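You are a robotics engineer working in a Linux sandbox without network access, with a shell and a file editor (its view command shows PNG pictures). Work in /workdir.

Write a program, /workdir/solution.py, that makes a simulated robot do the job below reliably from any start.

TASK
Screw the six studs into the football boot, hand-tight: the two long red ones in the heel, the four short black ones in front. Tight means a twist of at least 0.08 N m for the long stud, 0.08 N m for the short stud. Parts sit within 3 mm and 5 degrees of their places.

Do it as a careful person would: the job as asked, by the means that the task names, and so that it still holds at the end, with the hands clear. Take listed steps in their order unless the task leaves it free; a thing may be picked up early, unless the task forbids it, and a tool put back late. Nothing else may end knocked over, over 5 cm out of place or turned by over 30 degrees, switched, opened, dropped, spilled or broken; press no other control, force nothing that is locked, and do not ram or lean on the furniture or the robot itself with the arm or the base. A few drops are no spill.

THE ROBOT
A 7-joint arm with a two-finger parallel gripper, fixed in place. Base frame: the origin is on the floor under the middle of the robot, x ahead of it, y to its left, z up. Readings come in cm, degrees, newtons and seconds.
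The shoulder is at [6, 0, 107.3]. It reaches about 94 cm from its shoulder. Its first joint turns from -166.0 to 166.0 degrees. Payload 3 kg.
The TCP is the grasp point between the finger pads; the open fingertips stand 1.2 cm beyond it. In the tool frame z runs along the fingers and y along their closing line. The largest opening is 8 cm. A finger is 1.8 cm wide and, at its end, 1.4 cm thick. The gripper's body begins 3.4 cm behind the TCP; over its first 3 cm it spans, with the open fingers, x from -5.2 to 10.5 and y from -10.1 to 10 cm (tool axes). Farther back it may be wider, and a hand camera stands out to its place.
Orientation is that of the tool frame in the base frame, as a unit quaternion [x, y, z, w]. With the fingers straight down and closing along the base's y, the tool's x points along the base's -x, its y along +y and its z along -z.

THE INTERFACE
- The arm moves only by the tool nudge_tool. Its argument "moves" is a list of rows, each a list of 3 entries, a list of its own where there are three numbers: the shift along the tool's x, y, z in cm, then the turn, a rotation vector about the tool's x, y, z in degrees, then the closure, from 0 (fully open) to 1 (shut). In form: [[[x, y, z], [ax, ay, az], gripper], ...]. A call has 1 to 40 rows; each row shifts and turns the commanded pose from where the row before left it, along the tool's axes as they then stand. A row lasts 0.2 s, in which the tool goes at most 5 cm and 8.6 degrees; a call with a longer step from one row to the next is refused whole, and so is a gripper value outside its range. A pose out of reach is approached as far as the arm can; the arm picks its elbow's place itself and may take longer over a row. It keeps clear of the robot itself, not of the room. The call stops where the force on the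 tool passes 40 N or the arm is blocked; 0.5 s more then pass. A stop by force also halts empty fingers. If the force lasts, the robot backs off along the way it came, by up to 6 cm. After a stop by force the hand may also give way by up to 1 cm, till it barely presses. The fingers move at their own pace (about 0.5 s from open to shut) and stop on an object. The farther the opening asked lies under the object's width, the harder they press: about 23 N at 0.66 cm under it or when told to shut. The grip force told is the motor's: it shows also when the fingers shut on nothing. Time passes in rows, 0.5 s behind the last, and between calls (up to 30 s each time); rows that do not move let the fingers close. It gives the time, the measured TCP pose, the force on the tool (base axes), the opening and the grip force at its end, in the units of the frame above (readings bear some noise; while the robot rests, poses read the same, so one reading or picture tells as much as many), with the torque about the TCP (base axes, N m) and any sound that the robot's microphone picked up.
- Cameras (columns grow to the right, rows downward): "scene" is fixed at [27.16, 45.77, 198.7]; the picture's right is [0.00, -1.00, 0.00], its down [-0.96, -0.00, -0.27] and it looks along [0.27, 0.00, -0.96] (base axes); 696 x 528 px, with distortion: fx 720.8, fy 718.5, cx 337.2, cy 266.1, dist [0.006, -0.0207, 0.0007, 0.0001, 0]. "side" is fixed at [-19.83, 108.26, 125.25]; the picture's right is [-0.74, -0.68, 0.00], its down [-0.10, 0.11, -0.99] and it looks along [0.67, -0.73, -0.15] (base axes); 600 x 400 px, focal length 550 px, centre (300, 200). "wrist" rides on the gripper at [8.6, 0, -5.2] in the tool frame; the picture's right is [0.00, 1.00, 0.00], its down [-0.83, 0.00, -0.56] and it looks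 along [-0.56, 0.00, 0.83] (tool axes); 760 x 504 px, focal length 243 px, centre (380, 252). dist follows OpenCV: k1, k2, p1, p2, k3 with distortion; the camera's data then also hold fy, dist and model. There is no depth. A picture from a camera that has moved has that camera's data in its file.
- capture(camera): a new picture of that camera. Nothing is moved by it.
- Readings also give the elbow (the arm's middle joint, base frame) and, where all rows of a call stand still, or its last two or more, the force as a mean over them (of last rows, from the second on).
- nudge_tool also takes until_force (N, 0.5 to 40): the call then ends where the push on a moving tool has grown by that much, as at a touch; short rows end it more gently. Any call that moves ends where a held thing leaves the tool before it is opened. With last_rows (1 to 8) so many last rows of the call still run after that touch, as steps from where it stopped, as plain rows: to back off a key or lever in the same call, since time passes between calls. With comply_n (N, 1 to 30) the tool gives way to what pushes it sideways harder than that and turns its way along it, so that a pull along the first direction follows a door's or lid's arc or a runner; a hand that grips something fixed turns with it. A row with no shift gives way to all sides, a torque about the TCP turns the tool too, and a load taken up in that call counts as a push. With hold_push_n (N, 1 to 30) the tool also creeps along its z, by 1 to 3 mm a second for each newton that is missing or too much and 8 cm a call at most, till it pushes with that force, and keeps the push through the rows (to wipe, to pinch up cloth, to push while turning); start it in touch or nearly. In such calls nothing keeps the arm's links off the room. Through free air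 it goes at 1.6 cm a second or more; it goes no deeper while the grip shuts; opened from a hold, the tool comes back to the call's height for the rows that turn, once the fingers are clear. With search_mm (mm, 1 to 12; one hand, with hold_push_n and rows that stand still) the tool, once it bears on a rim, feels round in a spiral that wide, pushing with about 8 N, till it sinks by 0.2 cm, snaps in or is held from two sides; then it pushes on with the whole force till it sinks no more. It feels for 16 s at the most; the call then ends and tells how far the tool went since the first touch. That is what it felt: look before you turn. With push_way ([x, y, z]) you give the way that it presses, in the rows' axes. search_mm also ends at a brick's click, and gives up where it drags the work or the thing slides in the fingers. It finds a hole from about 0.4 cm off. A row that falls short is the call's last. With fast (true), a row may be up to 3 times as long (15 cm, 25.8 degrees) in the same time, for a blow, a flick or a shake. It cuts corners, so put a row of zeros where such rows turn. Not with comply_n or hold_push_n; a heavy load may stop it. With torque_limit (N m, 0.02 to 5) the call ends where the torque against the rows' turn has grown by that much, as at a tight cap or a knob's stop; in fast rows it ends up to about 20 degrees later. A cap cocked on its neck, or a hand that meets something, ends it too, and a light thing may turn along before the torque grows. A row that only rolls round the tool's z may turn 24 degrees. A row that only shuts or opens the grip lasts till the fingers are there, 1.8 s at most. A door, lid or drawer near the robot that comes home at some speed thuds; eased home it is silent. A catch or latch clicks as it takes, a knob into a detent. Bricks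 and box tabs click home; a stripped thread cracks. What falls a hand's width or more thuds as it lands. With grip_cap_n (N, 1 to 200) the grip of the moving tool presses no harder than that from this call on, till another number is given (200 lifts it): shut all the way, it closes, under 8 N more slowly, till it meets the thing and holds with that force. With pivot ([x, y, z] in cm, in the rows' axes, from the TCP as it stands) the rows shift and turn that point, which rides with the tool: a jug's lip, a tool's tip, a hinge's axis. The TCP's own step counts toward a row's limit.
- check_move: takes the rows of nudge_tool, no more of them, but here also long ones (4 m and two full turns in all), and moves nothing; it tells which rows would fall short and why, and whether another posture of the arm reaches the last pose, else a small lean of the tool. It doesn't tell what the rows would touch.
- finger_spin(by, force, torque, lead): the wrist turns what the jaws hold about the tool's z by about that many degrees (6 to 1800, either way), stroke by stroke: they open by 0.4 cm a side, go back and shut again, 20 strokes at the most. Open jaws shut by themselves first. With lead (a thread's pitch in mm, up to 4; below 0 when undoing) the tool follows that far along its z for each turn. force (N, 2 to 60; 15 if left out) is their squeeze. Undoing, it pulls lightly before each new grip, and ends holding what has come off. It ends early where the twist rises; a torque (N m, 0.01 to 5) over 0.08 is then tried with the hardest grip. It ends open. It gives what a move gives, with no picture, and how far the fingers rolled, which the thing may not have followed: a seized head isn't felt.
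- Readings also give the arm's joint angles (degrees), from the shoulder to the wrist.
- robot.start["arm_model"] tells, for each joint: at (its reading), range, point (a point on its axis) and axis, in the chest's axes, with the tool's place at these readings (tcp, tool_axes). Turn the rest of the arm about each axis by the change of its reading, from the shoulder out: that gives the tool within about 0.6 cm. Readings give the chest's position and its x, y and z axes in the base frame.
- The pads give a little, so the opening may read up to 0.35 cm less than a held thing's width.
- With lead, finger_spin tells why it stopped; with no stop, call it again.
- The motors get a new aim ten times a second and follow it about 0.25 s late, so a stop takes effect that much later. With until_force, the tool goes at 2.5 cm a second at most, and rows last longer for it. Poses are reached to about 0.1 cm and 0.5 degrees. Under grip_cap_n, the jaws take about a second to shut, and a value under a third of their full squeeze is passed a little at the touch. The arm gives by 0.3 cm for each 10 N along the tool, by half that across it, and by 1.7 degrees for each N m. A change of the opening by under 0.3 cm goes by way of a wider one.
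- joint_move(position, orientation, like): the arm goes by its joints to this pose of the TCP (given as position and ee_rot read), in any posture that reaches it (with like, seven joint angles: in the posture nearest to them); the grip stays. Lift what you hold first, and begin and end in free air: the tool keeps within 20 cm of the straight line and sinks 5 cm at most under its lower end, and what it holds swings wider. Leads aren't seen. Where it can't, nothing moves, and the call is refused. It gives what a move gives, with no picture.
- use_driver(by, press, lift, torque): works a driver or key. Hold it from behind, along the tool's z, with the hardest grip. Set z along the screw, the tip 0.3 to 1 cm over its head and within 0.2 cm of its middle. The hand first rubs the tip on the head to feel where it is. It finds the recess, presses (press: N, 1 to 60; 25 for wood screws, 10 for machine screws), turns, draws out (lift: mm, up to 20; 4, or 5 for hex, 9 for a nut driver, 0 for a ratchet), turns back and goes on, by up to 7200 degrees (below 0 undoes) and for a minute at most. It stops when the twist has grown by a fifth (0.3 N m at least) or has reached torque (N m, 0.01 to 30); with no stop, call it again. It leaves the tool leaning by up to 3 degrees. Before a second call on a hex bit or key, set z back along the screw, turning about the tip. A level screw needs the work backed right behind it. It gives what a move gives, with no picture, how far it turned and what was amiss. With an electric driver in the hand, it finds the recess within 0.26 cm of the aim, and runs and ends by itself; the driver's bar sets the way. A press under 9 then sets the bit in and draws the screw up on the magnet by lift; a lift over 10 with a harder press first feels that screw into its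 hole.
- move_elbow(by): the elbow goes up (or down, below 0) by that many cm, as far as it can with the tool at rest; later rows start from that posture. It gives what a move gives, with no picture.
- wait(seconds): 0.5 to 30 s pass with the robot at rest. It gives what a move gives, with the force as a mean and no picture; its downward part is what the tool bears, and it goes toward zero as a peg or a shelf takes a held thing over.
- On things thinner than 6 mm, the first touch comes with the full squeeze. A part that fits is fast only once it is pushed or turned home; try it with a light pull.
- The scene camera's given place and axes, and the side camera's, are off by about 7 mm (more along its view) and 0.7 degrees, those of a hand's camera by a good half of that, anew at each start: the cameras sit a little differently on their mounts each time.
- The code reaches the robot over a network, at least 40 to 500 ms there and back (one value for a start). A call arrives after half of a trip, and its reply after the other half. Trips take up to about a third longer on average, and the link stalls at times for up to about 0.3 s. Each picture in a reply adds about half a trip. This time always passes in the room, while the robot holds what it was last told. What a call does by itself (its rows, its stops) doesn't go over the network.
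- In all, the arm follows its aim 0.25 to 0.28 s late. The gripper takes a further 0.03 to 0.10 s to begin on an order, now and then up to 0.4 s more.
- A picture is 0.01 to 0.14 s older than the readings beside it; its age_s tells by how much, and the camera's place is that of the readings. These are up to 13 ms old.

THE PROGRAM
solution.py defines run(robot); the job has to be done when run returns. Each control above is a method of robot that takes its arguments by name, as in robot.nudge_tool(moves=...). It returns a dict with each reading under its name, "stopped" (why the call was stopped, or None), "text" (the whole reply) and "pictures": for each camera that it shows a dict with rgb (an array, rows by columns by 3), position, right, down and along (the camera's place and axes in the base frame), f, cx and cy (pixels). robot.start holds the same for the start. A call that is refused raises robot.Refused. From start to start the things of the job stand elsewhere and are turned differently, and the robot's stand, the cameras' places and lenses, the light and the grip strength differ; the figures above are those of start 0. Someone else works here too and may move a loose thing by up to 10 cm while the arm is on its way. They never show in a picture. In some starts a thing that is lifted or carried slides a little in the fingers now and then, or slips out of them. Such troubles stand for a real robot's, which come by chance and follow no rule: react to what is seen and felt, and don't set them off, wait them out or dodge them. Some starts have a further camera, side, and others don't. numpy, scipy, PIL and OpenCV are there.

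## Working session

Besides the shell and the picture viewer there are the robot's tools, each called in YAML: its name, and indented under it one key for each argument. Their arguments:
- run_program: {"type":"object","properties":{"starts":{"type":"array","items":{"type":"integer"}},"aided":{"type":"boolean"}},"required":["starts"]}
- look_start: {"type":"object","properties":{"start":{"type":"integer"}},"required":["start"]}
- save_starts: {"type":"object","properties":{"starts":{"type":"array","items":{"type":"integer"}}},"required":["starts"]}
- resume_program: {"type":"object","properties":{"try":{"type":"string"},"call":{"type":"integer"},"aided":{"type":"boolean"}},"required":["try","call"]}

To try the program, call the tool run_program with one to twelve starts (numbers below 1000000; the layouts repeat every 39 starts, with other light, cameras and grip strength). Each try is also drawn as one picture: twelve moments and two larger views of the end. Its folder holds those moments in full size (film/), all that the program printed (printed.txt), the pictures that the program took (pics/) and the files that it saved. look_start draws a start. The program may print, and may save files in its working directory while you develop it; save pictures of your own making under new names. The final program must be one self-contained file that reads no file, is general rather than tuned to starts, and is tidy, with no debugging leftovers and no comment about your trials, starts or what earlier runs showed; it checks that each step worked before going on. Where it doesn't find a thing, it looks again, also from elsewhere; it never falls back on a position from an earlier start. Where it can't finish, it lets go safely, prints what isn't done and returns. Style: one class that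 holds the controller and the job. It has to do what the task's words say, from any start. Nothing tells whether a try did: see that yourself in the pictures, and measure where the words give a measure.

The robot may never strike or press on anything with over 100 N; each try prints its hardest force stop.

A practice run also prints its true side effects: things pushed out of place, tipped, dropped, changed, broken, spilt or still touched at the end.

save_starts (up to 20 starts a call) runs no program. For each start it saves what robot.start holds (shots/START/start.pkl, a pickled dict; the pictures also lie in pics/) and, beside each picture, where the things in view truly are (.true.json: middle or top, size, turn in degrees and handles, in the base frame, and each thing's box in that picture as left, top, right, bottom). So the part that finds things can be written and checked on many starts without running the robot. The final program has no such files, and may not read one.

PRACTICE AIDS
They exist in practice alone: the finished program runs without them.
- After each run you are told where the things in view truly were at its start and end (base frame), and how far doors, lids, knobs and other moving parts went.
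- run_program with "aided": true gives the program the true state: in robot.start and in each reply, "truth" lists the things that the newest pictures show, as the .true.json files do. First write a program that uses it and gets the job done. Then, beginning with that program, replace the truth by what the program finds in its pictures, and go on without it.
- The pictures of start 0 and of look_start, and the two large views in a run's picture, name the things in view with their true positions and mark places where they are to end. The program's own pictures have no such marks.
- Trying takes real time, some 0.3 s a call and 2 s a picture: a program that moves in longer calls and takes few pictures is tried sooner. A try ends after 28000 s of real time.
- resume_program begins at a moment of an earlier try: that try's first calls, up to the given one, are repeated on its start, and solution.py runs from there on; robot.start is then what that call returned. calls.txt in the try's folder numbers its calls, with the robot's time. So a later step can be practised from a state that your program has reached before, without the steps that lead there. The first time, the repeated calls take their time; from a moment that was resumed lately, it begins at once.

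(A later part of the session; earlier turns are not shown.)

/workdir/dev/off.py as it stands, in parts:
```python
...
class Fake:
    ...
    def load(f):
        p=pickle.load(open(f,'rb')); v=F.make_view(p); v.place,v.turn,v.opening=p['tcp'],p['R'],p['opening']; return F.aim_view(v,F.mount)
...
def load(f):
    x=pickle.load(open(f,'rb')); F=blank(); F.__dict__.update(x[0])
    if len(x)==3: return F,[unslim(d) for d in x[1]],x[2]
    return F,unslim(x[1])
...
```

run_program:
  starts: [207,208,209,210,211,212,213,214,215,216,217,218]

```text
start 207: the program ran to its end; ended at 1035 s after 492 calls; force stops 0; side effects: none; picture: runs/022_start207/film.png
truly, at the start (base frame, cm): long stud middle [8.8, 67.0, 92.3], turned -42.0 degrees; long stud middle [23.6, 53.6, 92.3], turned -42.0 degrees; short stud middle [5.1, 70.3, 92.0], turned -42.0 degrees; short stud middle [12.5, 63.6, 92.0], turned -42.0 degrees; short stud middle [14.3, 57.0, 90.9], turned 155.0 degrees; short stud middle [19.9, 56.9, 92.0], turned -42.0 degrees; stud block middle [14.3, 62.0, 90.8], turned -42.0 degrees
truly, at the end (base frame, cm): long stud middle [16.8, 72.4, 101.5], turned 130.0 degrees; long stud middle [20.0, 75.6, 101.5], turned 60.0 degrees; short stud middle [29.2, 67.4, 101.2], turned -160.0 degrees; short stud middle [29.1, 59.1, 101.2], turned -160.0 degrees; short stud middle [32.9, 62.9, 101.2], turned 140.0 degrees; short stud middle [25.1, 63.3, 101.2], turned -160.0 degrees; stud block middle [14.3, 62.0, 90.8], turned -42.0 degrees; leaflet middle [31.6, 98.7, 103.3], turned -53.0 degrees; soap dispenser pump middle [56.4, 80.2, 105.8], slid to -0.0 (shut 0.0, open 1.3)
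truly, parts that move: soap dispenser pump slides from 0 (shut) to 13 (open) mm: -0 at the start, -0 to -0 on the way, -0 at the end; right shoe cupboard door turns from 0 (shut) to 108 (open) degrees: 0 at the start, 0 to 0 on the way, 0 at the end
The near heel stud is in and tight.
The far heel stud is in and tight.
The near middle stud is in and tight.
The far middle stud is in and tight.
The near toe stud is in and tight.
The far toe stud is in and tight.
All six studs are in and tight.

start 208: the program ran to its end; ended at 865 s after 457 calls; force stops 0; side effects: none; picture: runs/022_start208/film.png
truly, at the start (base frame, cm): long stud middle [21.6, 57.6, 91.2], turned 39.0 degrees; long stud middle [43.5, 55.3, 92.3], turned 2.0 degrees; short stud middle [10.9, 69.6, 91.0], turned 81.0 degrees; short stud middle [28.5, 54.8, 92.0], turned 2.0 degrees; short stud middle [33.5, 55.0, 92.0], turned 2.0 degrees; short stud middle [38.5, 55.1, 92.0], turned 2.0 degrees
truly, at the end (base frame, cm): long stud middle [20.7, 63.1, 101.5], turned 41.0 degrees; long stud middle [20.7, 67.6, 101.5], turned 151.0 degrees; short stud middle [38.8, 67.8, 101.2], turned 129.0 degrees; short stud middle [33.0, 62.5, 101.2], turned -158.0 degrees; short stud middle [33.0, 68.3, 101.2], turned -144.0 degrees; short stud middle [38.8, 62.4, 101.2], turned 129.0 degrees; stud block middle [31.0, 54.9, 90.8], turned 2.0 degrees; leaflet middle [6.3, 86.9, 103.3], turned 0.0 degrees; soap dispenser pump middle [43.2, 96.6, 105.8], slid to -0.0 (shut 0.0, open 1.3)
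truly, parts that move: soap dispenser pump slides from 0 (shut) to 13 (open) mm: -0 at the start, -0 to -0 on the way, -0 at the end; right shoe cupboard door turns from 0 (shut) to 108 (open) degrees: 0 at the start, 0 to 0 on the way, 0 at the end
The near heel stud is in and tight.
The far heel stud is in and tight.
The near middle stud is in and tight.
The far middle stud is in and tight.
The near toe stud is in and tight.
The far toe stud is in and tight.
All six studs are in and tight.

start 209: the program ran to its end; ended at 777 s after 395 calls; force stops 0; side effects: none; picture: runs/022_start209/film.png
truly, at the start (base frame, cm): long stud middle [62.9, 8.7, 92.3], turned -47.0 degrees; long stud middle [76.5, -5.9, 92.3], turned -47.0 degrees; short stud middle [62.3, 28.8, 91.0], turned 22.0 degrees; short stud middle [66.3, 5.0, 92.0], turned -47.0 degrees; short stud middle [69.7, 1.4, 92.0], turned -47.0 degrees; short stud middle [73.1, -2.3, 92.0], turned -47.0 degrees; leaflet middle [76.5, 35.4, 103.3], turned -47.0 degrees
truly, at the end (base frame, cm): long stud middle [69.5, 19.1, 101.5], turned 150.0 degrees; long stud middle [66.3, 15.9, 101.5], turned 90.0 degrees; short stud middle [78.7, 10.8, 101.2], turned 153.0 degrees; short stud middle [82.4, 6.4, 101.2], turned 59.0 degrees; short stud middle [74.6, 6.7, 101.2], turned -109.0 degrees; short stud middle [78.6, 2.6, 101.2], turned 20.0 degrees; stud block middle [68.1, 3.3, 90.8], turned -47.0 degrees; leaflet middle [76.5, 35.4, 103.3], turned -47.0 degrees; soap dispenser pump middle [105.9, 23.7, 105.8], slid to -0.0 (shut 0.0, open 1.3)
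truly, parts that move: soap dispenser pump slides from 0 (shut) to 13 (open) mm: -0 at the start, -0 to -0 on the way, -0 at the end; right shoe cupboard door turns from 0 (shut) to 108 (open) degrees: 0 at the start, 0 to 0 on the way, 0 at the end
The near heel stud is in and tight.
The far heel stud is in and tight.
The near middle stud is in and tight.
The far middle stud is in and tight.
The near toe stud is in and tight.
The far toe stud is in and tight.
All six studs are in and tight.

start 210: the program ran to its end; ended at 791 s after 413 calls; force stops 1, the hardest at 40 N; side effects: none; picture: runs/022_start210/film.png
truly, at the start (base frame, cm): long stud middle [23.9, 46.2, 92.3], turned -50.0 degrees; long stud middle [36.7, 30.9, 92.3], turned -50.0 degrees; short stud middle [24.3, 62.7, 91.0], turned 53.0 degrees; short stud middle [27.1, 42.4, 92.0], turned -50.0 degrees; short stud middle [30.3, 38.6, 92.0], turned -50.0 degrees; short stud middle [33.5, 34.7, 92.0], turned -50.0 degrees
truly, at the end (base frame, cm): long stud middle [30.9, 51.2, 101.5], turned -170.0 degrees; long stud middle [34.1, 54.4, 101.5], turned 130.0 degrees; short stud middle [47.1, 41.7, 101.2], turned -60.0 degrees; short stud middle [43.3, 37.9, 101.2], turned -180.0 degrees; short stud middle [43.3, 46.2, 101.2], turned 105.0 degrees; short stud middle [39.3, 42.1, 101.2], turned 120.0 degrees; stud block middle [28.7, 40.5, 90.8], turned -50.0 degrees; leaflet middle [34.7, 77.2, 103.3], turned -32.0 degrees; soap dispenser pump middle [70.5, 59.0, 105.8], slid to -0.0 (shut 0.0, open 1.3)
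truly, parts that move: soap dispenser pump slides from 0 (shut) to 13 (open) mm: -0 at the start, -0 to -0 on the way, -0 at the end; right shoe cupboard door turns from 0 (shut) to 108 (open) degrees: 0 at the start, 0 to 0 on the way, 0 at the end
The near heel stud is in and tight.
The far heel stud is in and tight.
The near middle stud is in and tight.
The far middle stud is in and tight.
The near toe stud is in and tight.
The far toe stud is in and tight.
All six studs are in and tight.

start 211: the program ran to its end; ended at 1106 s after 471 calls; force stops 0; side effects: none; picture: runs/022_start211/film.png
truly, at the start (base frame, cm): long stud middle [14.6, 62.8, 92.3], turned -46.0 degrees; long stud middle [32.0, 44.5, 91.2], turned 130.0 degrees; short stud middle [11.1, 66.4, 92.0], turned -46.0 degrees; short stud middle [18.0, 59.2, 92.0], turned -46.0 degrees; short stud middle [21.5, 55.6, 92.0], turned -46.0 degrees; short stud middle [26.9, 43.9, 90.9], turned 128.0 degrees; stud block middle [19.8, 57.4, 90.8], turned -46.0 degrees
truly, at the end (base frame, cm): long stud middle [23.5, 72.1, 101.5], turned -150.0 degrees; long stud middle [20.3, 68.9, 101.5], turned -30.0 degrees; short stud middle [28.7, 59.7, 101.2], turned -160.0 degrees; short stud middle [32.8, 63.8, 101.2], turned 140.0 degrees; short stud middle [32.7, 55.6, 101.2], turned -158.0 degrees; short stud middle [36.5, 59.4, 101.2], turned 144.0 degrees; stud block middle [19.8, 57.4, 90.8], turned -46.0 degrees; leaflet middle [30.0, 91.5, 103.3], turned -47.0 degrees; soap dispenser pump middle [59.9, 76.7, 105.8], slid to -0.0 (shut 0.0, open 1.3)
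truly, parts that move: soap dispenser pump slides from 0 (shut) to 13 (open) mm: -0 at the start, -0 to -0 on the way, -0 at the end; right shoe cupboard door turns from 0 (shut) to 108 (open) degrees: 0 at the start, 0 to 0 on the way, 0 at the end
The near heel stud is in and tight.
The far heel stud is in and tight.
The near middle stud is in and tight.
The far middle stud is in and tight.
The near toe stud is in and tight.
At the far toe socket: something is in the fingers' way
At the far toe socket: the stud slipped out of the fingers
The far toe stud is in and tight.
All six studs are in and tight.

start 212: the program ran to its end; ended at 10 s after 13 calls; force stops 0; side effects: none; picture: runs/022_start212/film.png
truly, at the start (base frame, cm): long stud middle [6.8, 62.2, 92.3], turned -42.0 degrees; long stud middle [27.5, 41.0, 91.2], turned 159.0 degrees; short stud middle [3.1, 65.6, 92.0], turned -42.0 degrees; short stud middle [10.5, 58.9, 92.0], turned -42.0 degrees; short stud middle [14.2, 55.5, 92.0], turned -42.0 degrees; short stud middle [17.9, 52.1, 92.0], turned -42.0 degrees
truly, at the end (base frame, cm): long stud middle [6.8, 62.2, 92.3], turned -42.0 degrees; long stud middle [27.5, 41.0, 91.2], turned 159.0 degrees; short stud middle [3.1, 65.6, 92.0], turned -42.0 degrees; short stud middle [10.5, 58.9, 92.0], turned -42.0 degrees; short stud middle [14.2, 55.5, 92.0], turned -42.0 degrees; short stud middle [17.9, 52.1, 92.0], turned -42.0 degrees
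The job cannot be begun: the arm fell short of its aim
Not done: the stud of these sockets is not in and tight: near heel, far heel, near middle, far middle, near toe, far toe

start 213: the program ran to its end; ended at 849 s after 421 calls; force stops 0; side effects: none; picture: runs/022_start213/film.png
truly, at the start (base frame, cm): long stud middle [20.7, 63.5, 92.3], turned -46.0 degrees; long stud middle [34.5, 49.0, 92.3], turned -46.0 degrees; short stud middle [17.2, 67.1, 92.0], turned -46.0 degrees; short stud middle [24.1, 59.9, 92.0], turned -46.0 degrees; short stud middle [27.6, 56.3, 92.0], turned -46.0 degrees; short stud middle [31.0, 52.6, 92.0], turned -46.0 degrees; stud block middle [25.9, 58.1, 90.8], turned -46.0 degrees
truly, at the end (base frame, cm): long stud middle [27.1, 75.6, 101.5], turned 90.0 degrees; long stud middle [23.9, 72.4, 101.5], turned 133.0 degrees; short stud middle [36.3, 67.4, 101.2], turned -160.0 degrees; short stud middle [36.2, 59.1, 101.2], turned -164.0 degrees; short stud middle [32.2, 63.3, 101.2], turned 140.0 degrees; short stud middle [40.0, 62.9, 101.2], turned 130.0 degrees; stud block middle [25.9, 58.0, 90.8], turned -46.0 degrees; leaflet middle [33.5, 93.1, 103.3], turned -30.0 degrees; soap dispenser pump middle [63.5, 80.2, 105.8], slid to -0.0 (shut 0.0, open 1.3)
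truly, parts that move: soap dispenser pump slides from 0 (shut) to 13 (open) mm: -0 at the start, -0 to -0 on the way, -0 at the end; right shoe cupboard door turns from 0 (shut) to 108 (open) degrees: 0 at the start, 0 to 0 on the way, 0 at the end
The near heel stud is in and tight.
The far heel stud is in and tight.
The near middle stud is in and tight.
The far middle stud is in and tight.
The near toe stud is in and tight.
The far toe stud is in and tight.
All six studs are in and tight.

start 214: the program ran to its end; ended at 751 s after 399 calls; force stops 0; side effects: none; picture: runs/022_start214/film.png
truly, at the start (base frame, cm): long stud middle [17.2, 59.7, 92.3], turned -43.0 degrees; long stud middle [31.7, 45.9, 92.3], turned -43.0 degrees; short stud middle [7.9, 77.5, 91.0], turned -158.0 degrees; short stud middle [20.8, 56.2, 92.0], turned -43.0 degrees; short stud middle [24.4, 52.8, 92.0], turned -43.0 degrees; short stud middle [28.1, 49.4, 92.0], turned -43.0 degrees; stud block middle [22.6, 54.5, 90.8], turned -43.0 degrees
truly, at the end (base frame, cm): long stud middle [23.5, 72.1, 101.5], turned -150.0 degrees; long stud middle [20.3, 68.9, 101.5], turned 165.0 degrees; short stud middle [36.5, 59.4, 101.2], turned -110.0 degrees; short stud middle [32.7, 63.8, 101.2], turned -160.0 degrees; short stud middle [28.6, 59.7, 101.2], turned -175.0 degrees; short stud middle [32.7, 55.6, 101.2], turned 141.0 degrees; stud block middle [22.6, 54.5, 90.8], turned -43.0 degrees; leaflet middle [27.4, 92.7, 103.3], turned -51.0 degrees; soap dispenser pump middle [59.9, 76.7, 105.8], slid to -0.0 (shut 0.0, open 1.3)
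truly, parts that move: soap dispenser pump slides from 0 (shut) to 13 (open) mm: -0 at the start, -0 to -0 on the way, -0 at the end; right shoe cupboard door turns from 0 (shut) to 108 (open) degrees: 0 at the start, 0 to 0 on the way, 0 at the end
The near heel stud is in and tight.
The far heel stud is in and tight.
The near middle stud is in and tight.
The far middle stud is in and tight.
The near toe stud is in and tight.
The far toe stud is in and tight.
All six studs are in and tight.

start 215: the program ran to its end; ended at 838 s after 445 calls; force stops 0; side effects: none; picture: runs/022_start215/film.png
truly, at the start (base frame, cm): long stud middle [44.2, 37.0, 91.2], turned 166.0 degrees; long stud middle [74.7, 34.0, 92.3], turned -1.0 degrees; short stud middle [41.2, 44.6, 91.0], turned 133.0 degrees; short stud middle [59.7, 34.3, 92.0], turned -1.0 degrees; short stud middle [64.7, 34.2, 92.0], turned -1.0 degrees; short stud middle [69.7, 34.1, 92.0], turned -1.0 degrees
truly, at the end (base frame, cm): long stud middle [50.7, 43.1, 101.5], turned -10.0 degrees; long stud middle [50.7, 47.6, 101.5], turned 121.0 degrees; short stud middle [63.0, 42.5, 101.2], turned -139.0 degrees; short stud middle [63.0, 48.3, 101.2], turned 131.0 degrees; short stud middle [68.8, 47.8, 101.2], turned -24.0 degrees; short stud middle [68.8, 42.4, 101.2], turned 100.0 degrees; stud block middle [62.2, 34.3, 90.8], turned -1.0 degrees; leaflet middle [41.8, 69.4, 103.3], turned -6.0 degrees; soap dispenser pump middle [73.2, 76.6, 105.8], slid to -0.0 (shut 0.0, open 1.3)
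truly, parts that move: soap dispenser pump slides from 0 (shut) to 13 (open) mm: -0 at the start, -0 to -0 on the way, -0 at the end; right shoe cupboard door turns from 0 (shut) to 108 (open) degrees: 0 at the start, 0 to 0 on the way, 0 at the end
The near heel stud is in and tight.
The far heel stud is in and tight.
The near middle stud is in and tight.
The far middle stud is in and tight.
The near toe stud is in and tight.
The far toe stud is in and tight.
All six studs are in and tight.

start 216: the program ran to its end; ended at 1072 s after 473 calls; force stops 0; side effects: none; picture: runs/022_start216/film.png
truly, at the start (base frame, cm): long stud middle [50.4, 32.2, 90.9], turned 169.0 degrees; long stud middle [75.0, 34.4, 92.3], turned -3.0 degrees; short stud middle [38.6, 43.5, 91.0], turned 90.0 degrees; short stud middle [60.0, 35.1, 92.0], turned -3.0 degrees; short stud middle [65.0, 34.9, 92.0], turned -3.0 degrees; short stud middle [70.0, 34.6, 92.0], turned -3.0 degrees; stud block middle [62.5, 35.0, 90.8], turned -3.0 degrees
truly, at the end (base frame, cm): long stud middle [50.7, 43.1, 101.5], turned -77.0 degrees; long stud middle [50.7, 47.6, 101.5], turned 128.0 degrees; short stud middle [68.8, 47.8, 101.2], turned 170.0 degrees; short stud middle [63.0, 42.5, 101.2], turned 172.0 degrees; short stud middle [63.0, 48.3, 101.2], turned 29.0 degrees; short stud middle [68.8, 42.4, 101.2], turned 29.0 degrees; stud block middle [62.5, 35.0, 90.8], turned -3.0 degrees; leaflet middle [43.5, 62.2, 103.3], turned 2.0 degrees; soap dispenser pump middle [73.2, 76.6, 105.8], slid to -0.0 (shut 0.0, open 1.3)
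truly, parts that move: soap dispenser pump slides from 0 (shut) to 13 (open) mm: -0 at the start, -0 to -0 on the way, -0 at the end; right shoe cupboard door turns from 0 (shut) to 108 (open) degrees: 0 at the start, 0 to 0 on the way, 0 at the end; left shoe cupboard door turns from 0 (shut) to 108 (open) degrees: 0 at the start, 0 to 0 on the way, 0 at the end
The near heel stud is in and tight.
The far heel stud is in and tight.
The near middle stud is in and tight.
The far middle stud is in and tight.
The near toe stud is in and tight.
The far toe stud is in and tight.
All six studs are in and tight.

start 217: the program ran to its end; ended at 750 s after 377 calls; force stops 0; side effects: none; picture: runs/022_start217/film.png
truly, at the start (base frame, cm): long stud middle [51.1, 39.1, 92.3], turned -95.0 degrees; long stud middle [49.2, 19.2, 92.3], turned -95.0 degrees; short stud middle [50.9, 48.4, 90.9], turned -20.0 degrees; short stud middle [50.6, 34.2, 92.0], turned -95.0 degrees; short stud middle [50.1, 29.2, 92.0], turned -95.0 degrees; short stud middle [49.6, 24.2, 92.0], turned -95.0 degrees
truly, at the end (base frame, cm): long stud middle [62.6, 39.3, 101.5], turned -50.0 degrees; long stud middle [58.1, 39.3, 101.5], turned 110.0 degrees; short stud middle [62.8, 21.2, 101.2], turned 174.0 degrees; short stud middle [57.5, 27.0, 101.2], turned 118.0 degrees; short stud middle [57.4, 21.2, 101.2], turned 162.0 degrees; short stud middle [63.3, 26.9, 101.2], turned 100.0 degrees; stud block middle [50.4, 31.7, 90.8], turned -95.0 degrees; leaflet middle [79.2, 52.2, 103.3], turned -95.0 degrees; soap dispenser pump middle [91.6, 16.8, 105.8], slid to -0.0 (shut 0.0, open 1.3)
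truly, parts that move: soap dispenser pump slides from 0 (shut) to 13 (open) mm: -0 at the start, -0 to -0 on the way, -0 at the end; right shoe cupboard door turns from 0 (shut) to 108 (open) degrees: 0 at the start, 0 to 0 on the way, 0 at the end; left shoe cupboard door turns from 0 (shut) to 108 (open) degrees: 0 at the start, 0 to 0 on the way, 0 at the end
The near heel stud is in and tight.
The far heel stud is in and tight.
The near middle stud is in and tight.
The far middle stud is in and tight.
The near toe stud is in and tight.
The far toe stud is in and tight.
All six studs are in and tight.

start 218: the program ran to its end; ended at 865 s after 416 calls; force stops 1, the hardest at 40 N; side effects: none; picture: runs/022_start218/film.png
truly, at the start (base frame, cm): long stud middle [61.2, 31.2, 92.3], turned -91.0 degrees; long stud middle [61.0, 11.2, 92.3], turned -91.0 degrees; short stud middle [62.4, 46.6, 91.0], turned 163.0 degrees; short stud middle [61.1, 26.2, 92.0], turned -91.0 degrees; short stud middle [61.1, 21.2, 92.0], turned -91.0 degrees; short stud middle [61.0, 16.2, 92.0], turned -91.0 degrees
truly, at the end (base frame, cm): long stud middle [72.6, 34.3, 101.5], turned -50.0 degrees; long stud middle [68.1, 34.3, 101.5], turned 103.0 degrees; short stud middle [72.8, 16.2, 101.2], turned 18.0 degrees; short stud middle [73.3, 22.0, 101.2], turned -85.0 degrees; short stud middle [67.4, 16.2, 101.2], turned 76.0 degrees; short stud middle [67.5, 22.0, 101.2], turned -68.0 degrees; stud block middle [61.1, 23.6, 90.8], turned -91.0 degrees; leaflet middle [89.8, 41.6, 103.3], turned -74.0 degrees; soap dispenser pump middle [101.6, 11.9, 105.8], slid to -0.0 (shut 0.0, open 1.3)
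truly, parts that move: soap dispenser pump slides from 0 (shut) to 13 (open) mm: -0 at the start, -0 to -0 on the way, -0 at the end; right shoe cupboard door turns from 0 (shut) to 108 (open) degrees: 0 at the start, 0 to 0 on the way, 0 at the end
The near heel stud is in and tight.
The far heel stud is in and tight.
The near middle stud is in and tight.
The far middle stud is in and tight.
The near toe stud is in and tight.
The far toe stud is in and tight.
All six studs are in and tight.
```

```bash
cd /workdir; ls runs/022_start212 runs/022_start212/pics; cut -c1-900 runs/022_start212/calls.txt; cat runs/022_start212/printed.txt
```

```text
runs/022_start212:
calls.txt
film
film.png
pics
printed.txt
solution.py

runs/022_start212/pics:
000_scene.json
000_scene.png
000_side.json
000_side.png
000_wrist.json
000_wrist.png
1 3.0 s nudge_tool
2 3.8 s nudge_tool
3 4.7 s nudge_tool
4 5.5 s nudge_tool
5 6.4 s nudge_tool
6 8.0 s nudge_tool
7 8.9 s move_elbow
8 9.7 s nudge_tool
The job cannot be begun: the arm fell short of its aim
Not done: the stud of these sockets is not in and tight: near heel, far heel, near middle, far middle, near toe, far toe
```

View /workdir/runs/022_start212/film.png

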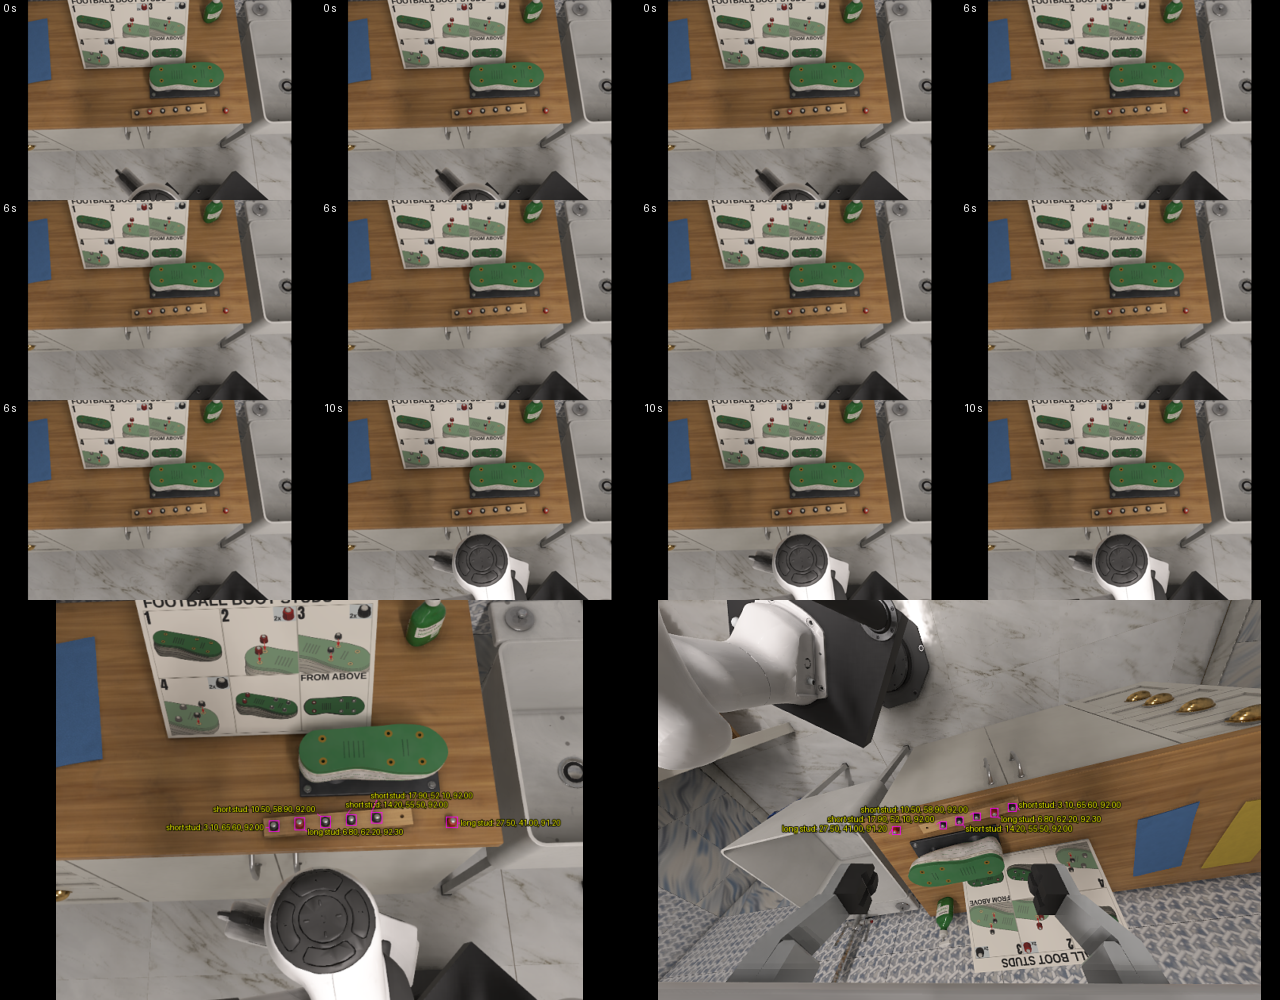

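save_starts:
  starts: [212,17,56]

```text
shots/212: start.pkl, pics/000_scene.true.json, pics/000_wrist.true.json, pics/000_side.true.json
shots/17: start.pkl, pics/000_scene.true.json, pics/000_wrist.true.json, pics/000_side.true.json
shots/56: start.pkl, pics/000_scene.true.json, pics/000_wrist.true.json, pics/000_side.true.json
```

```bash
cd /workdir; ls shots | tr '\n' ' '; cat dev/dbg.py; cat dev/mk.sh; ls dev
```

```text
0 1 10 11 117 12 13 14 15 16 17 18 19 2 20 21 212 22 23 24 25 26 27 28 29 3 30 31 32 33 34 35 36 37 38 39 4 5 56 6 7 78 8 9 

# ======================= development wrapper =======================
import sys, pickle, traceback, time
class Spy:
    def __init__(s, r):
        s.r = r; s.Refused = r.Refused; s.start = r.start; s.n = 0; s.clock = 0
    def __getattr__(s, name):
        f = getattr(s.r, name)
        def g(**k):
            s.n += 1
            try: o = f(**k)
            except s.Refused as e:
                print(f'   #{s.n} {name} REFUSED {str(e)[:150]}'); raise
            if name == 'capture':
                if 'truth' in o: s.truth = o['truth']
                return o
            s.clock = o.get('clock', 0)
            R = Rotation.from_quat(o['ee_rot']).as_matrix()
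            opt = {a[:5]: round(float(b), 2) for a, b in k.items() if a not in ('moves', 'grip_cap_n', 'position', 'like', 'orientation')}
            print(f"   #{s.n} t{s.clock:.0f} {name[:5]} r{len(k.get('moves', []))} {opt or ''} p{np.round(o['position'], 2).tolist()} y{wrap(bearing(R[:, 1]) + 90):.0f} l{np.degrees(np.arcsin(R[2, 0])):.1f} F{o['ft_force']} M{o['moment'][2]} o{o['opening']} q3 {o['joint angles'][2]:.0f} q7 {o['joint angles'][6]:.0f}",
                  (o['stopped'] or '')[:110], ('SOUND ' + str(o['sound'])) if o.get('sound') else '')
            return o
        return g
def show(x):
    if isinstance(x, Record):
        d = x.__dict__
        if 'middle' in d:
            t = f" tilt{np.degrees(np.arccos(np.clip(d['turn'][2, 2], -1, 1))):.0f} az{bearing(d['turn'][:, 2]):.0f} hex{(bearing(d['turn'][:, 0]) + 30) % 60 - 30:.0f}" if 'turn' in d else f" s{d.get('score', 0):.2f}"
            return f"<{'L' if d.get('long') else 'S'} {np.round(d['middle'], 2).tolist()}{t}>"
        if 'rgb' in d: return '<view>'
        return str({k: (f"y{wrap(bearing(v[:, 1]) + 90):.0f} l{np.degrees(np.arcsin(v[2, 0])):.0f}" if k == 'turn' else show(v)) for k, v in d.items()})
    if isinstance(x, (list, tuple)): return '[' + ','.join(show(v) for v in x[:8]) + ']'
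    if isinstance(x, (np.ndarray, float, np.floating)): return str(np.round(x, 2).tolist())[:60]
    return str(x)
def traced(name):
    f = getattr(StudFitter, name)
    def g(self, *a, **k):
        t0 = time.process_time()
        if name in LOUD: print(f'> {name} {show(a)} #{self.robot.n}')
        if name == 'feel_for_thread': self.look()
        if name in ('fit_pose', 'survey'):
            state = {k: v for k, v in self.__dict__.items() if k not in ('robot', 'troubles')}
            state['reading'] = {k: v for k, v in self.reading.items() if k != 'pictures'}
            pickle.dump((state, [slim(v) for v in a[0]], a[1:]), open(f'x{self.robot.n:04d}_{name}.pkl', 'wb'))
        try: o = f(self, *a, **k)
        except RuntimeError as e:
            print(f'! {name} {e}'); raise
        extra = ''
        if name == 'survey': extra = show(self.studs) + ' rack ' + show(self.rack[:2]) + ' card ' + show((self.leaflet[0] - self.origin) @ self.leaflet[1])
        if name == 'calibrate': extra = show(self.mount) + show(self.origin) + show(self.yaw)
        if name == 'fit_pose': extra = show(a[1])
        if name == 'pick_up': extra = show(self.held.middle) + ' axis ' + show(self.held.turn[:, 2])
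        if name in ('tighten', 'start_thread'): extra = show(self.standing[a[0]]) + show(self.sockets[a[0]])
        print(f'< {name} {show(o)} {extra} cpu{time.process_time() - t0:.1f}')
        return o
    setattr(StudFitter, name, g)
def slim(v):
    d = dict(v.__dict__); d['rgb'] = d['rgb'].astype(np.uint8); d.pop('redness'); d.pop('blueness'); return d
LOUD = 'fetch finish pick_up set_down start_thread tighten let_go recover feel_for_thread'.split()
for _n in LOUD + 'widen_trench calibrate survey fit_pose plan_grip caught height_seen best_stroke plan_set_down'.split():
    if hasattr(StudFitter, _n): traced(_n)
_look = StudFitter.look
def look(self):
    v = _look(self)
    who = sys._getframe(1).f_code.co_name
    if who not in ('look_at', 'measure_boot', 'inspect'):
        state = dict(held=self.held, studs=self.studs, sockets=self.sockets, origin=self.origin, yaw=self.yaw)
        pickle.dump((state, slim(v)), open(f'x{self.robot.n:04d}_{who}.pkl', 'wb'))
    return v
StudFitter.look = look
def run(robot):
    keep = sys.stdout
    sys.stdout = open('log.txt', 'w', buffering=1)
    spy = Spy(robot); F = StudFitter(spy)
    try:
        DEV(F) if 'DEV' in globals() else F.run()
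    except Exception:
        traceback.print_exc(file=sys.stdout); keep.write(traceback.format_exc()[-500:])
    sys.stdout = keep
    print('done', sorted(F.done), 'calls', spy.n, 'clock', spy.clock)
#!/bin/bash
cd /workdir; cat src/main.py dev/dbg.py "$@" > solution.py; python3 -m py_compile solution.py && echo built
_st.py
ba.py
base.py
cls.py
col.py
dbg.py
dims.py
drop.py
e1.py
e2.py
e3.py
e4.py
e5.py
e6.py
e7.py
e8.py
e9.py
ed.py
ev.sh
fitproto.py
handshape.py
lay.py
lay2.py
leaf.py
lg.sh
look7.py
mk.sh
mont.py
off.py
orth.py
reach.py
reg.py
res.py
shape.py
t1.py
t10.py
t11.py
t12.py
t13.py
t14.py
t15.py
t16.py
t17.py
t18.py
t2.py
t20.py
t21.py
t22.py
t23.py
t24.py
t25.py
t3.py
t4.py
t5.py
t6.py
t7.py
t8.py
t9.py
tri.py
vis0.py
```

```bash
cd /workdir; cat > /tmp/s.py <<'E'
import pickle,glob,numpy as np,os
from scipy.spatial.transform import Rotation
for n in sorted(int(x) for x in os.listdir('shots')):
    s=pickle.load(open(f'shots/{n}/start.pkl','rb'))
    R=Rotation.from_quat(s['ee_rot']).as_matrix()
    sc=s['pictures']['scene']
    print(n,n%39,'p',np.round(s['position'],1),'xaz %.0f'%np.degrees(np.arctan2(R[1,0],R[0,0])),'q',np.round(s['joint angles']).astype(int),'chest',np.round(s['chest position'],0),'scene',np.round(sc['position'],0),'az %.0f'%np.degrees(np.arctan2(sc['along'][1],sc['along'][0])))
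E
python3 /tmp/s.py; for d in runs/*_start*; do n=${d##*start}; c=$(head -1 $d/calls.txt 2>/dev/null| awk '{print $4}'); [ "$c" != "joint_move" ] && echo -n "$d:$c "; done | tr ' ' '\n' | tail -40 | tr '\n' ' '
```

```text
0 0 p [  4.8  37.4 128.1] xaz 180 q [ 65 -34  18 118  10  94  81] chest [ -0.   0. 107.] scene [ 27.  46. 199.] az 0
1 1 p [ 19.8  43.3 121.9] xaz -180 q [ 74 -19  -1 117   0  82  73] chest [  0.  -0. 107.] scene [ 48.  10. 185.] az 71
2 2 p [ 20.7  47.  124.1] xaz 180 q [ 72 -12   1 107   0  85  72] chest [ -0.  -0. 107.] scene [ 49.  32. 185.] az 133
3 3 p [ 37.  -20.  129.8] xaz 180 q [-25 -31  -5 116  -3  96 -30] chest [  0.  -0. 107.] scene [ 49.   9. 187.] az -87
4 4 p [ 36.7  31.  126.2] xaz 180 q [ 42 -21   3 113   1  88  44] chest [ -0.   0. 107.] scene [ 36.  14. 187.] az 27
5 5 p [ 12.4  41.4 119.8] xaz 180 q [ 76 -26   4 126   2  80  80] chest [ -0.  -0. 107.] scene [ 24.  30. 184.] az 91
6 6 p [ 39.8   8.2 127.6] xaz 180 q [  5 -36   6 122   3  94  10] chest [ -0.   0. 107.] scene [ 33.  18. 190.] az 16
7 7 p [ 29.1  35.5 121.7] xaz 180 q [ 53 -25   3 122   1  82  56] chest [  0.  -0. 107.] scene [ 35.  35. 189.] az 102
8 8 p [ 43.   12.1 126. ] xaz 180 q [ 12 -30   5 120   2  89  16] chest [  0.  -0. 107.] scene [ 34.  41. 186.] az -36
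9 9 p [ 23.9  30.2 127.7] xaz 180 q [ 52 -36   5 122   3  94  56] chest [ -0.   0. 107.] scene [ 30.  62. 187.] az -135
10 10 p [-25.9  38.6 130.3] xaz 180 q [ 38 -34  64  92  31 103 105] chest [  0.  -0. 107.] scene [-19.  44. 195.] az 40
11 11 p [  3.5  43.9 129.7] xaz 180 q [ 67 -21  20 106   7  94  86] chest [  0.   0. 107.] scene [ 20.  33. 186.] az 97
12 12 p [ 27.8  26.  127.4] xaz 180 q [ 41 -38   6 124   4  94  46] chest [ -0.  -0. 107.] scene [ -5.  35. 195.] az 62
13 13 p [  0.9  40.  123. ] xaz 180 q [ 67 -31  22 123  11  86  86] chest [ -0.   0. 107.] scene [ 16.  20. 188.] az 89
14 14 p [ 39.   29.1 129.6] xaz 180 q [ 37 -19   4 106   1  93  40] chest [ -0.  -0. 107.] scene [ 47. -13. 185.] az 54
15 15 p [ 21.8  37.2 119.5] xaz 180 q [ 85 -29 -14 129  -7  80  74] chest [ -0.  -0. 107.] scene [ 40.  43. 189.] az 177
16 16 p [ -8.3  47.4 125.1] xaz 180 q [ 79 -13  24 105   5  87 102] chest [ -0.  -0. 107.] scene [ -3.  40. 190.] az 52
17 17 p [-15.1  47.8 125.2] xaz -180 q [ 72  -8  38  99   5  87 110] chest [  0.  -0. 107.] scene [-12.  44. 190.] az 39
18 18 p [  1.1  39.2 124.5] xaz 180 q [ 67 -32  22 122  12  88  86] chest [ -0.   0. 107.] scene [-10.  61. 185.] az 3
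19 19 p [ 38.   26.8 119.9] xaz 180 q [ 37 -26   2 126   1  80  39] chest [  0.  -0. 107.] scene [  4.  47. 199.] az 60
20 20 p [ 42.6   3.6 129.9] xaz 180 q [  0 -32   4 116   2  96   4] chest [ -0.  -0. 107.] scene [ 36.  14. 194.] az 65
21 21 p [ 30.   27.4 125.1] xaz 180 q [ 43 -34   4 125   2  89  46] chest [ -0.   0. 107.] scene [ 52.   8. 188.] az 91
22 22 p [ 43.9  -0.3 128.8] xaz 180 q [  0 -30   0 116   0  94   0] chest [ -0.   0. 107.] scene [ 22.  34. 196.] az 13
23 23 p [ 47.4   9.1 123.3] xaz 180 q [  8 -24   3 120   1  84  11] chest [  0.   0. 107.] scene [ 57.  39. 187.] az -88
24 24 p [ -1.6  47.2 119.4] xaz -180 q [ 43 -24  47 116  17  81  85] chest [  0.   0. 107.] scene [ 25.  22. 189.] az 55
25 25 p [ 25.9  29.1 130.1] xaz 180 q [ 46 -34   6 117   3  97  52] chest [ -0.   0. 107.] scene [  8.  51. 192.] az 55
26 26 p [ 48.4   6.5 121.5] xaz 180 q [  5 -24   3 122   1  82   8] chest [  0.   0. 107.] scene [ 35.  53. 186.] az -40
27 27 p [ 41.5  23.2 120.7] xaz 180 q [ 29 -25   3 124   1  81  32] chest [ -0.  -0. 107.] scene [ 20.  41. 195.] az 95
28 28 p [ 41.8  10.9 120.1] xaz 180 q [ 11 -34   4 132   2  82  15] chest [  0.   0. 107.] scene [ 25.  46. 195.] az 4
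29 29 p [ 35.9  28.8 128.8] xaz 180 q [ 39 -24   4 111   2  93  42] chest [ -0.   0. 107.] scene [ 46.  12. 188.] az 55
30 30 p [ 27.   27.7 120.5] xaz 180 q [ 54 -38  -1 134   0  84  53] chest [  0.   0. 107.] scene [ 23.  36. 189.] az -8
31 31 p [ 52.3  -3.3 122. ] xaz 180 q [ -2 -18  -2 116  -1  82  -4] chest [  0.   0. 107.] scene [ 59.   5. 189.] az 91
32 32 p [ 28.   43.  129.1] xaz 180 q [ 60 -12   3 100   1  92  62] chest [ -0.  -0. 107.] scene [ -7.  48. 189.] az 29
33 33 p [ 41.   31.  127.2] xaz 180 q [ 39 -16   2 106   1  90  41] chest [  0.  -0. 107.] scene [ 16.  44. 195.] az 79
34 34 p [ 41.4  25.4 124.6] xaz 180 q [ 31 -22   4 116   2  86  34] chest [  0.  -0. 107.] scene [ -3.  32. 192.] az 50
35 35 p [ 20.8  44.3 126.1] xaz 180 q [ 69 -16   2 108   0  88  71] chest [  0.  -0. 107.] scene [ -4.  51. 186.] az 9
36 36 p [ 15.2  40.1 120.3] xaz 180 q [ 73 -27   3 126   1  80  76] chest [  0.   0. 107.] scene [ 31.  69. 190.] az -157
37 37 p [  4.1  39.6 123.1] xaz 180 q [ 64 -32  22 124  11  86  82] chest [ -0.  -0. 107.] scene [ -0.  49. 192.] az 59
38 38 p [ 45.8 -27.7 120.4] xaz 180 q [  8 -18 -37 114 -11  81 -26] chest [ -0.   0. 107.] scene [ 70.   1. 188.] az -116
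39 0 p [ 35.9  25.8 124. ] xaz 180 q [ 35 -29   5 123   2  86  39] chest [ -0.   0. 107.] scene [ 31.  36. 189.] az 16
56 17 p [-23.1  33.9 127.3] xaz 180 q [ 49 -44  52 107  34 102 100] chest [ -0.   0. 107.] scene [ -9.  46. 198.] az 42
78 0 p [ 24.8  37.7 127.7] xaz 180 q [ 58 -23   4 112   2  91  62] chest [  0.  -0. 107.] scene [ 58.  38. 192.] az 105
117 0 p [ 29.6  30.3 122.9] xaz 180 q [ 48 -31   3 126   2  85  50] chest [  0.   0. 107.] scene [ 29.  30. 187.] az 30
212 17 p [-15.   38.2 128.9] xaz -180 q [ 44 -40  49 106  30 101  91] chest [ -0.  -0. 107.] scene [-12.  40. 193.] az 43
runs/003_start0:nudge_tool runs/004_start0:nudge_tool runs/005_start0:nudge_tool runs/006_start0:nudge_tool runs/007_start10:nudge_tool runs/007_start13:nudge_tool runs/007_start21:nudge_tool runs/007_start25: runs/007_start28:nudge_tool runs/007_start30:nudge_tool runs/007_start33: runs/007_start37:nudge_tool runs/008_start10:nudge_tool runs/009_start10:capture runs/009_start49:capture runs/009_start88:capture runs/011_start0:nudge_tool runs/011_start117:nudge_tool runs/011_start39:nudge_tool runs/011_start78:nudge_tool runs/014_start10:move_elbow runs/015_start10:check_move runs/016_start10:nudge_tool runs/020_start10:nudge_tool runs/020_start18:nudge_tool runs/022_start212:nudge_tool 
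```

View /workdir/shots/212/pics/000_side.png

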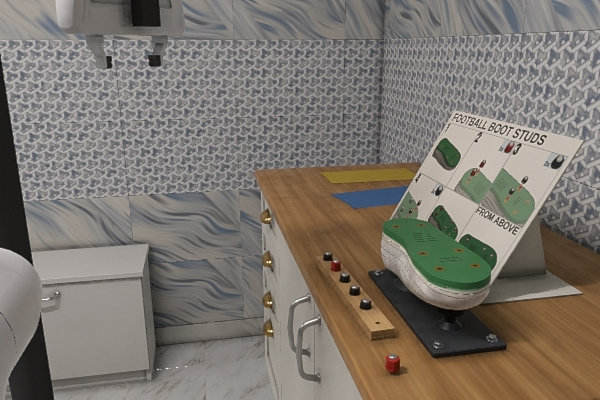

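```bash
cd /workdir; python3 - <<'E'
from PIL import Image
ims=[Image.open(f'shots/{n}/pics/000_wrist.png').convert('RGB') for n in (212,56,10,17)]
W,H=760,504
m=Image.new('RGB',(2*W,2*H))
for i,im in enumerate(ims): m.paste(im.resize((W,H)),((i%2)*W,(i//2)*H))
m.save('tmp/mast.png')
E
grep -n "mast" -r dev/*.py | head -20; for r in 014_start10 015_start10 016_start10; do echo == $r; head -c 3500 runs/$r/printed.txt; head -14 runs/$r/log.txt 2>/dev/null | cut -c1-330; done
```

```text
dev/t16.py:8:print('mast foot',np.linalg.solve(N,b).round(1))
== 014_start10
ast):
  File "solution.py", line 1318, in run
    DEV(F) if 'DEV' in globals() else F.run()
    ~~~^^^
  File "solution.py", line 1325, in DEV
    F.find_boot(); F.survey(F.measure_boot() + F.look_around())
                            ~~~~~~~~~~~~~~^^
  File "solution.py", line 498, in measure_boot
    self.travel(place, turn)
    ~~~~~~~~~~~^^^^^^^^^^^^^
  File "solution.py", line 200, in travel
    raise RuntimeError("the arm fell short of its aim")
RuntimeError: the arm fell short of its aim
done [] calls 3 clock 3.6
   #1 joint_move REFUSED it found no way there; nothing moved
   #2 t1 move_ r0 {'by': 40.0} p[-25.93, 38.62, 130.29] y-180 l0.0 F[0.3, 0.5, 0.1] M-0.01 o7.99 q3 64 q7 107  
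   #3 t4 nudge r13  p[-16.44, 47.63, 128.8] y-166 l-0.1 F[1.7, 0.3, -0.7] M0.01 o7.99 q3 52 q7 59  
Traceback (most recent call last):
  File "solution.py", line 496, in measure_boot
    self.swing_to(place, turn)
    ~~~~~~~~~~~~~^^^^^^^^^^^^^
  File "solution.py", line 442, in swing_to
    self.reading = self.robot.joint_move(position=place.tolist(), like=like.tolist(),
                   ~~~~~~~~~~~~~~~~~~~~~^^^^^^^^^^^^^^^^^^^^^^^^^^^^^^^^^^^^^^^^^^^^^
  File "solution.py", line 1253, in g
    try: o = f(**k)
== 015_start10

Traceback (most recent call last):
  File "solution.py", line 1318, in run
    DEV(F) if 'DEV' in globals() else F.run()
    ~~~^^^
  File "solution.py", line 1335, in DEV
    F.survey(F.measure_boot() + F.look_around())
             ~~~~~~~~~~~~~~^^
  File "solution.py", line 498, in measure_boot
    self.travel(place, turn)
    ~~~~~~~~~~~^^^^^^^^^^^^^
  File "solution.py", line 200, in travel
    raise RuntimeError("the arm fell short of its aim")
RuntimeError: the arm fell short of its aim
done [] calls 10 clock 5.1
[0, 0, 20] would fall short: row 1 (row 1: the arm would meet the robot's body; short by 10.4 cm and 0.0 degrees; no clear posture reaches the last pose from here)
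[15, 0, 0] would fall short: row 1 (row 1: the arm would meet the robot's body; short by 8.0 cm and 0.0 degrees; no clear posture reaches the last pose from here; it does with the tool turned by [-11.0, -11.0, 0.0] degrees about the base axes)
[-15, 0, 0] every row is in reach
[0, -15, 0] would fall short: row 1 (row 1: the arm would meet the robot's body; short by 4.2 cm and 0.0 degrees; no clear posture reaches the last pose from here; it does with the tool turned by [-15.0, 0.0, 0.0] degrees about the base axes)
[0, 15, 0] would fall short: row 1 (row 1: the arm would meet the robot's body; short by 5.6 cm and 0.0 degrees; no clear posture reaches the last pose from here; it does with the tool turned by [0.0, 30.0, 0.0] degrees about the base axes)
[25, 10, 0] would fall short: row 1 (row 1: the arm would meet the robot's body; short by 12.3 cm and 0.0 degrees; another posture of the arm reaches the last pose)
[12, -25, 15] would fall short: row 1 (row 1: the arm would meet the robot's body; short by 28.2 cm and 0.0 degrees; no clear posture reaches the last pose from here)
[-10, -30, 10] every row is in reach
   #1 joint_move REFUSED it found no way there; nothing moved
no 130 14
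   #2 joint_move REFUSED it found no way there; nothing moved
no 150 14
   #3 joint_move REFUSED it found no way there; nothing moved
no 100 14
== 016_start10
done [] calls 25 clock 32.9
   #1 t4 nudge r11  p[-34.44, 10.86, 137.77] y-100 l-0.0 F[1.0, -1.3, -0.5] M0.01 o7.99 q3 30 q7 27  
at 165 42 [-35.  11. 138.] [33.1, -71.8, 30.1, 82.4, 67.2, 148.8, 26.9] [-19.62, -11.6, 124.41]
   #2 joint_move REFUSED it found no way there; nothing moved
   #3 t6 nudge r6  p[-20.01, -0.12, 143.08] y-100 l0.0 F[-0.5, 0.6, -0.5] M0.0 o7.99 q3 16 q7 12  
at 180 26 [-20.   0. 143.] [46.2, -69.2, 15.7, 85.7, 41.9, 157.5, 11.9] [-14.07, -17.89, 126.06]
   #4 t9 joint r0  p[14.4, 58.23, 124.48] y-135 l0.0 F[-0.3, -0.7, 0.4] M0.03 o7.99 q3 5 q7 37  
ok [77.3, 6.0, 4.8, 85.4, -0.5, 88.7, 36.9] [7.94, 11.24, 137.82]
   #5 t10 joint r0  p[14.43, 58.22, 124.5] y-135 l0.0 F[-0.4, 0.0, -0.7] M0.03 o7.99 q3 5 q7 37  
   #6 t11 nudge r3  p[17.95, 61.72, 117.24] y-135 l0.1 F[0.0, 1.3, 0.9] M0.01 o7.99 q3 4 q7 34  
   #8 t14 nudge r11  p[22.5, 70.36, 112.2] y150 l9.9 F[0.5, -0.3, 0.1] M-0.04 o7.99 q3 -5 q7 101  
   #10 t16 nudge r6  p[17.55, 69.7, 109.67] y-180 l-20.0 F[0.1, -0.7, -0.7] M0.02 o7.99 q3 -7 q7 90  
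   #12 t19 nudge r8  p[25.68, 68.37, 109.31] y-135 l12.2 F[-1.0, 0.2, 0.2] M-0.01 o7.99 q3 5 q7 29  
   #14 t21 nudge r8  p[27.25, 60.04, 109.78] y-90 l-20.0 F[0.2, -0.8, -1.2] M-0.03 o7.99 q3 12 q7 -26  
   #16 t24 nudge r8  p[27.62, 65.23, 112.08] y-45 l9.8 F[0.1, -0.7, -1.0] M0.01 o7.99 q3 11 q7 -58  
```

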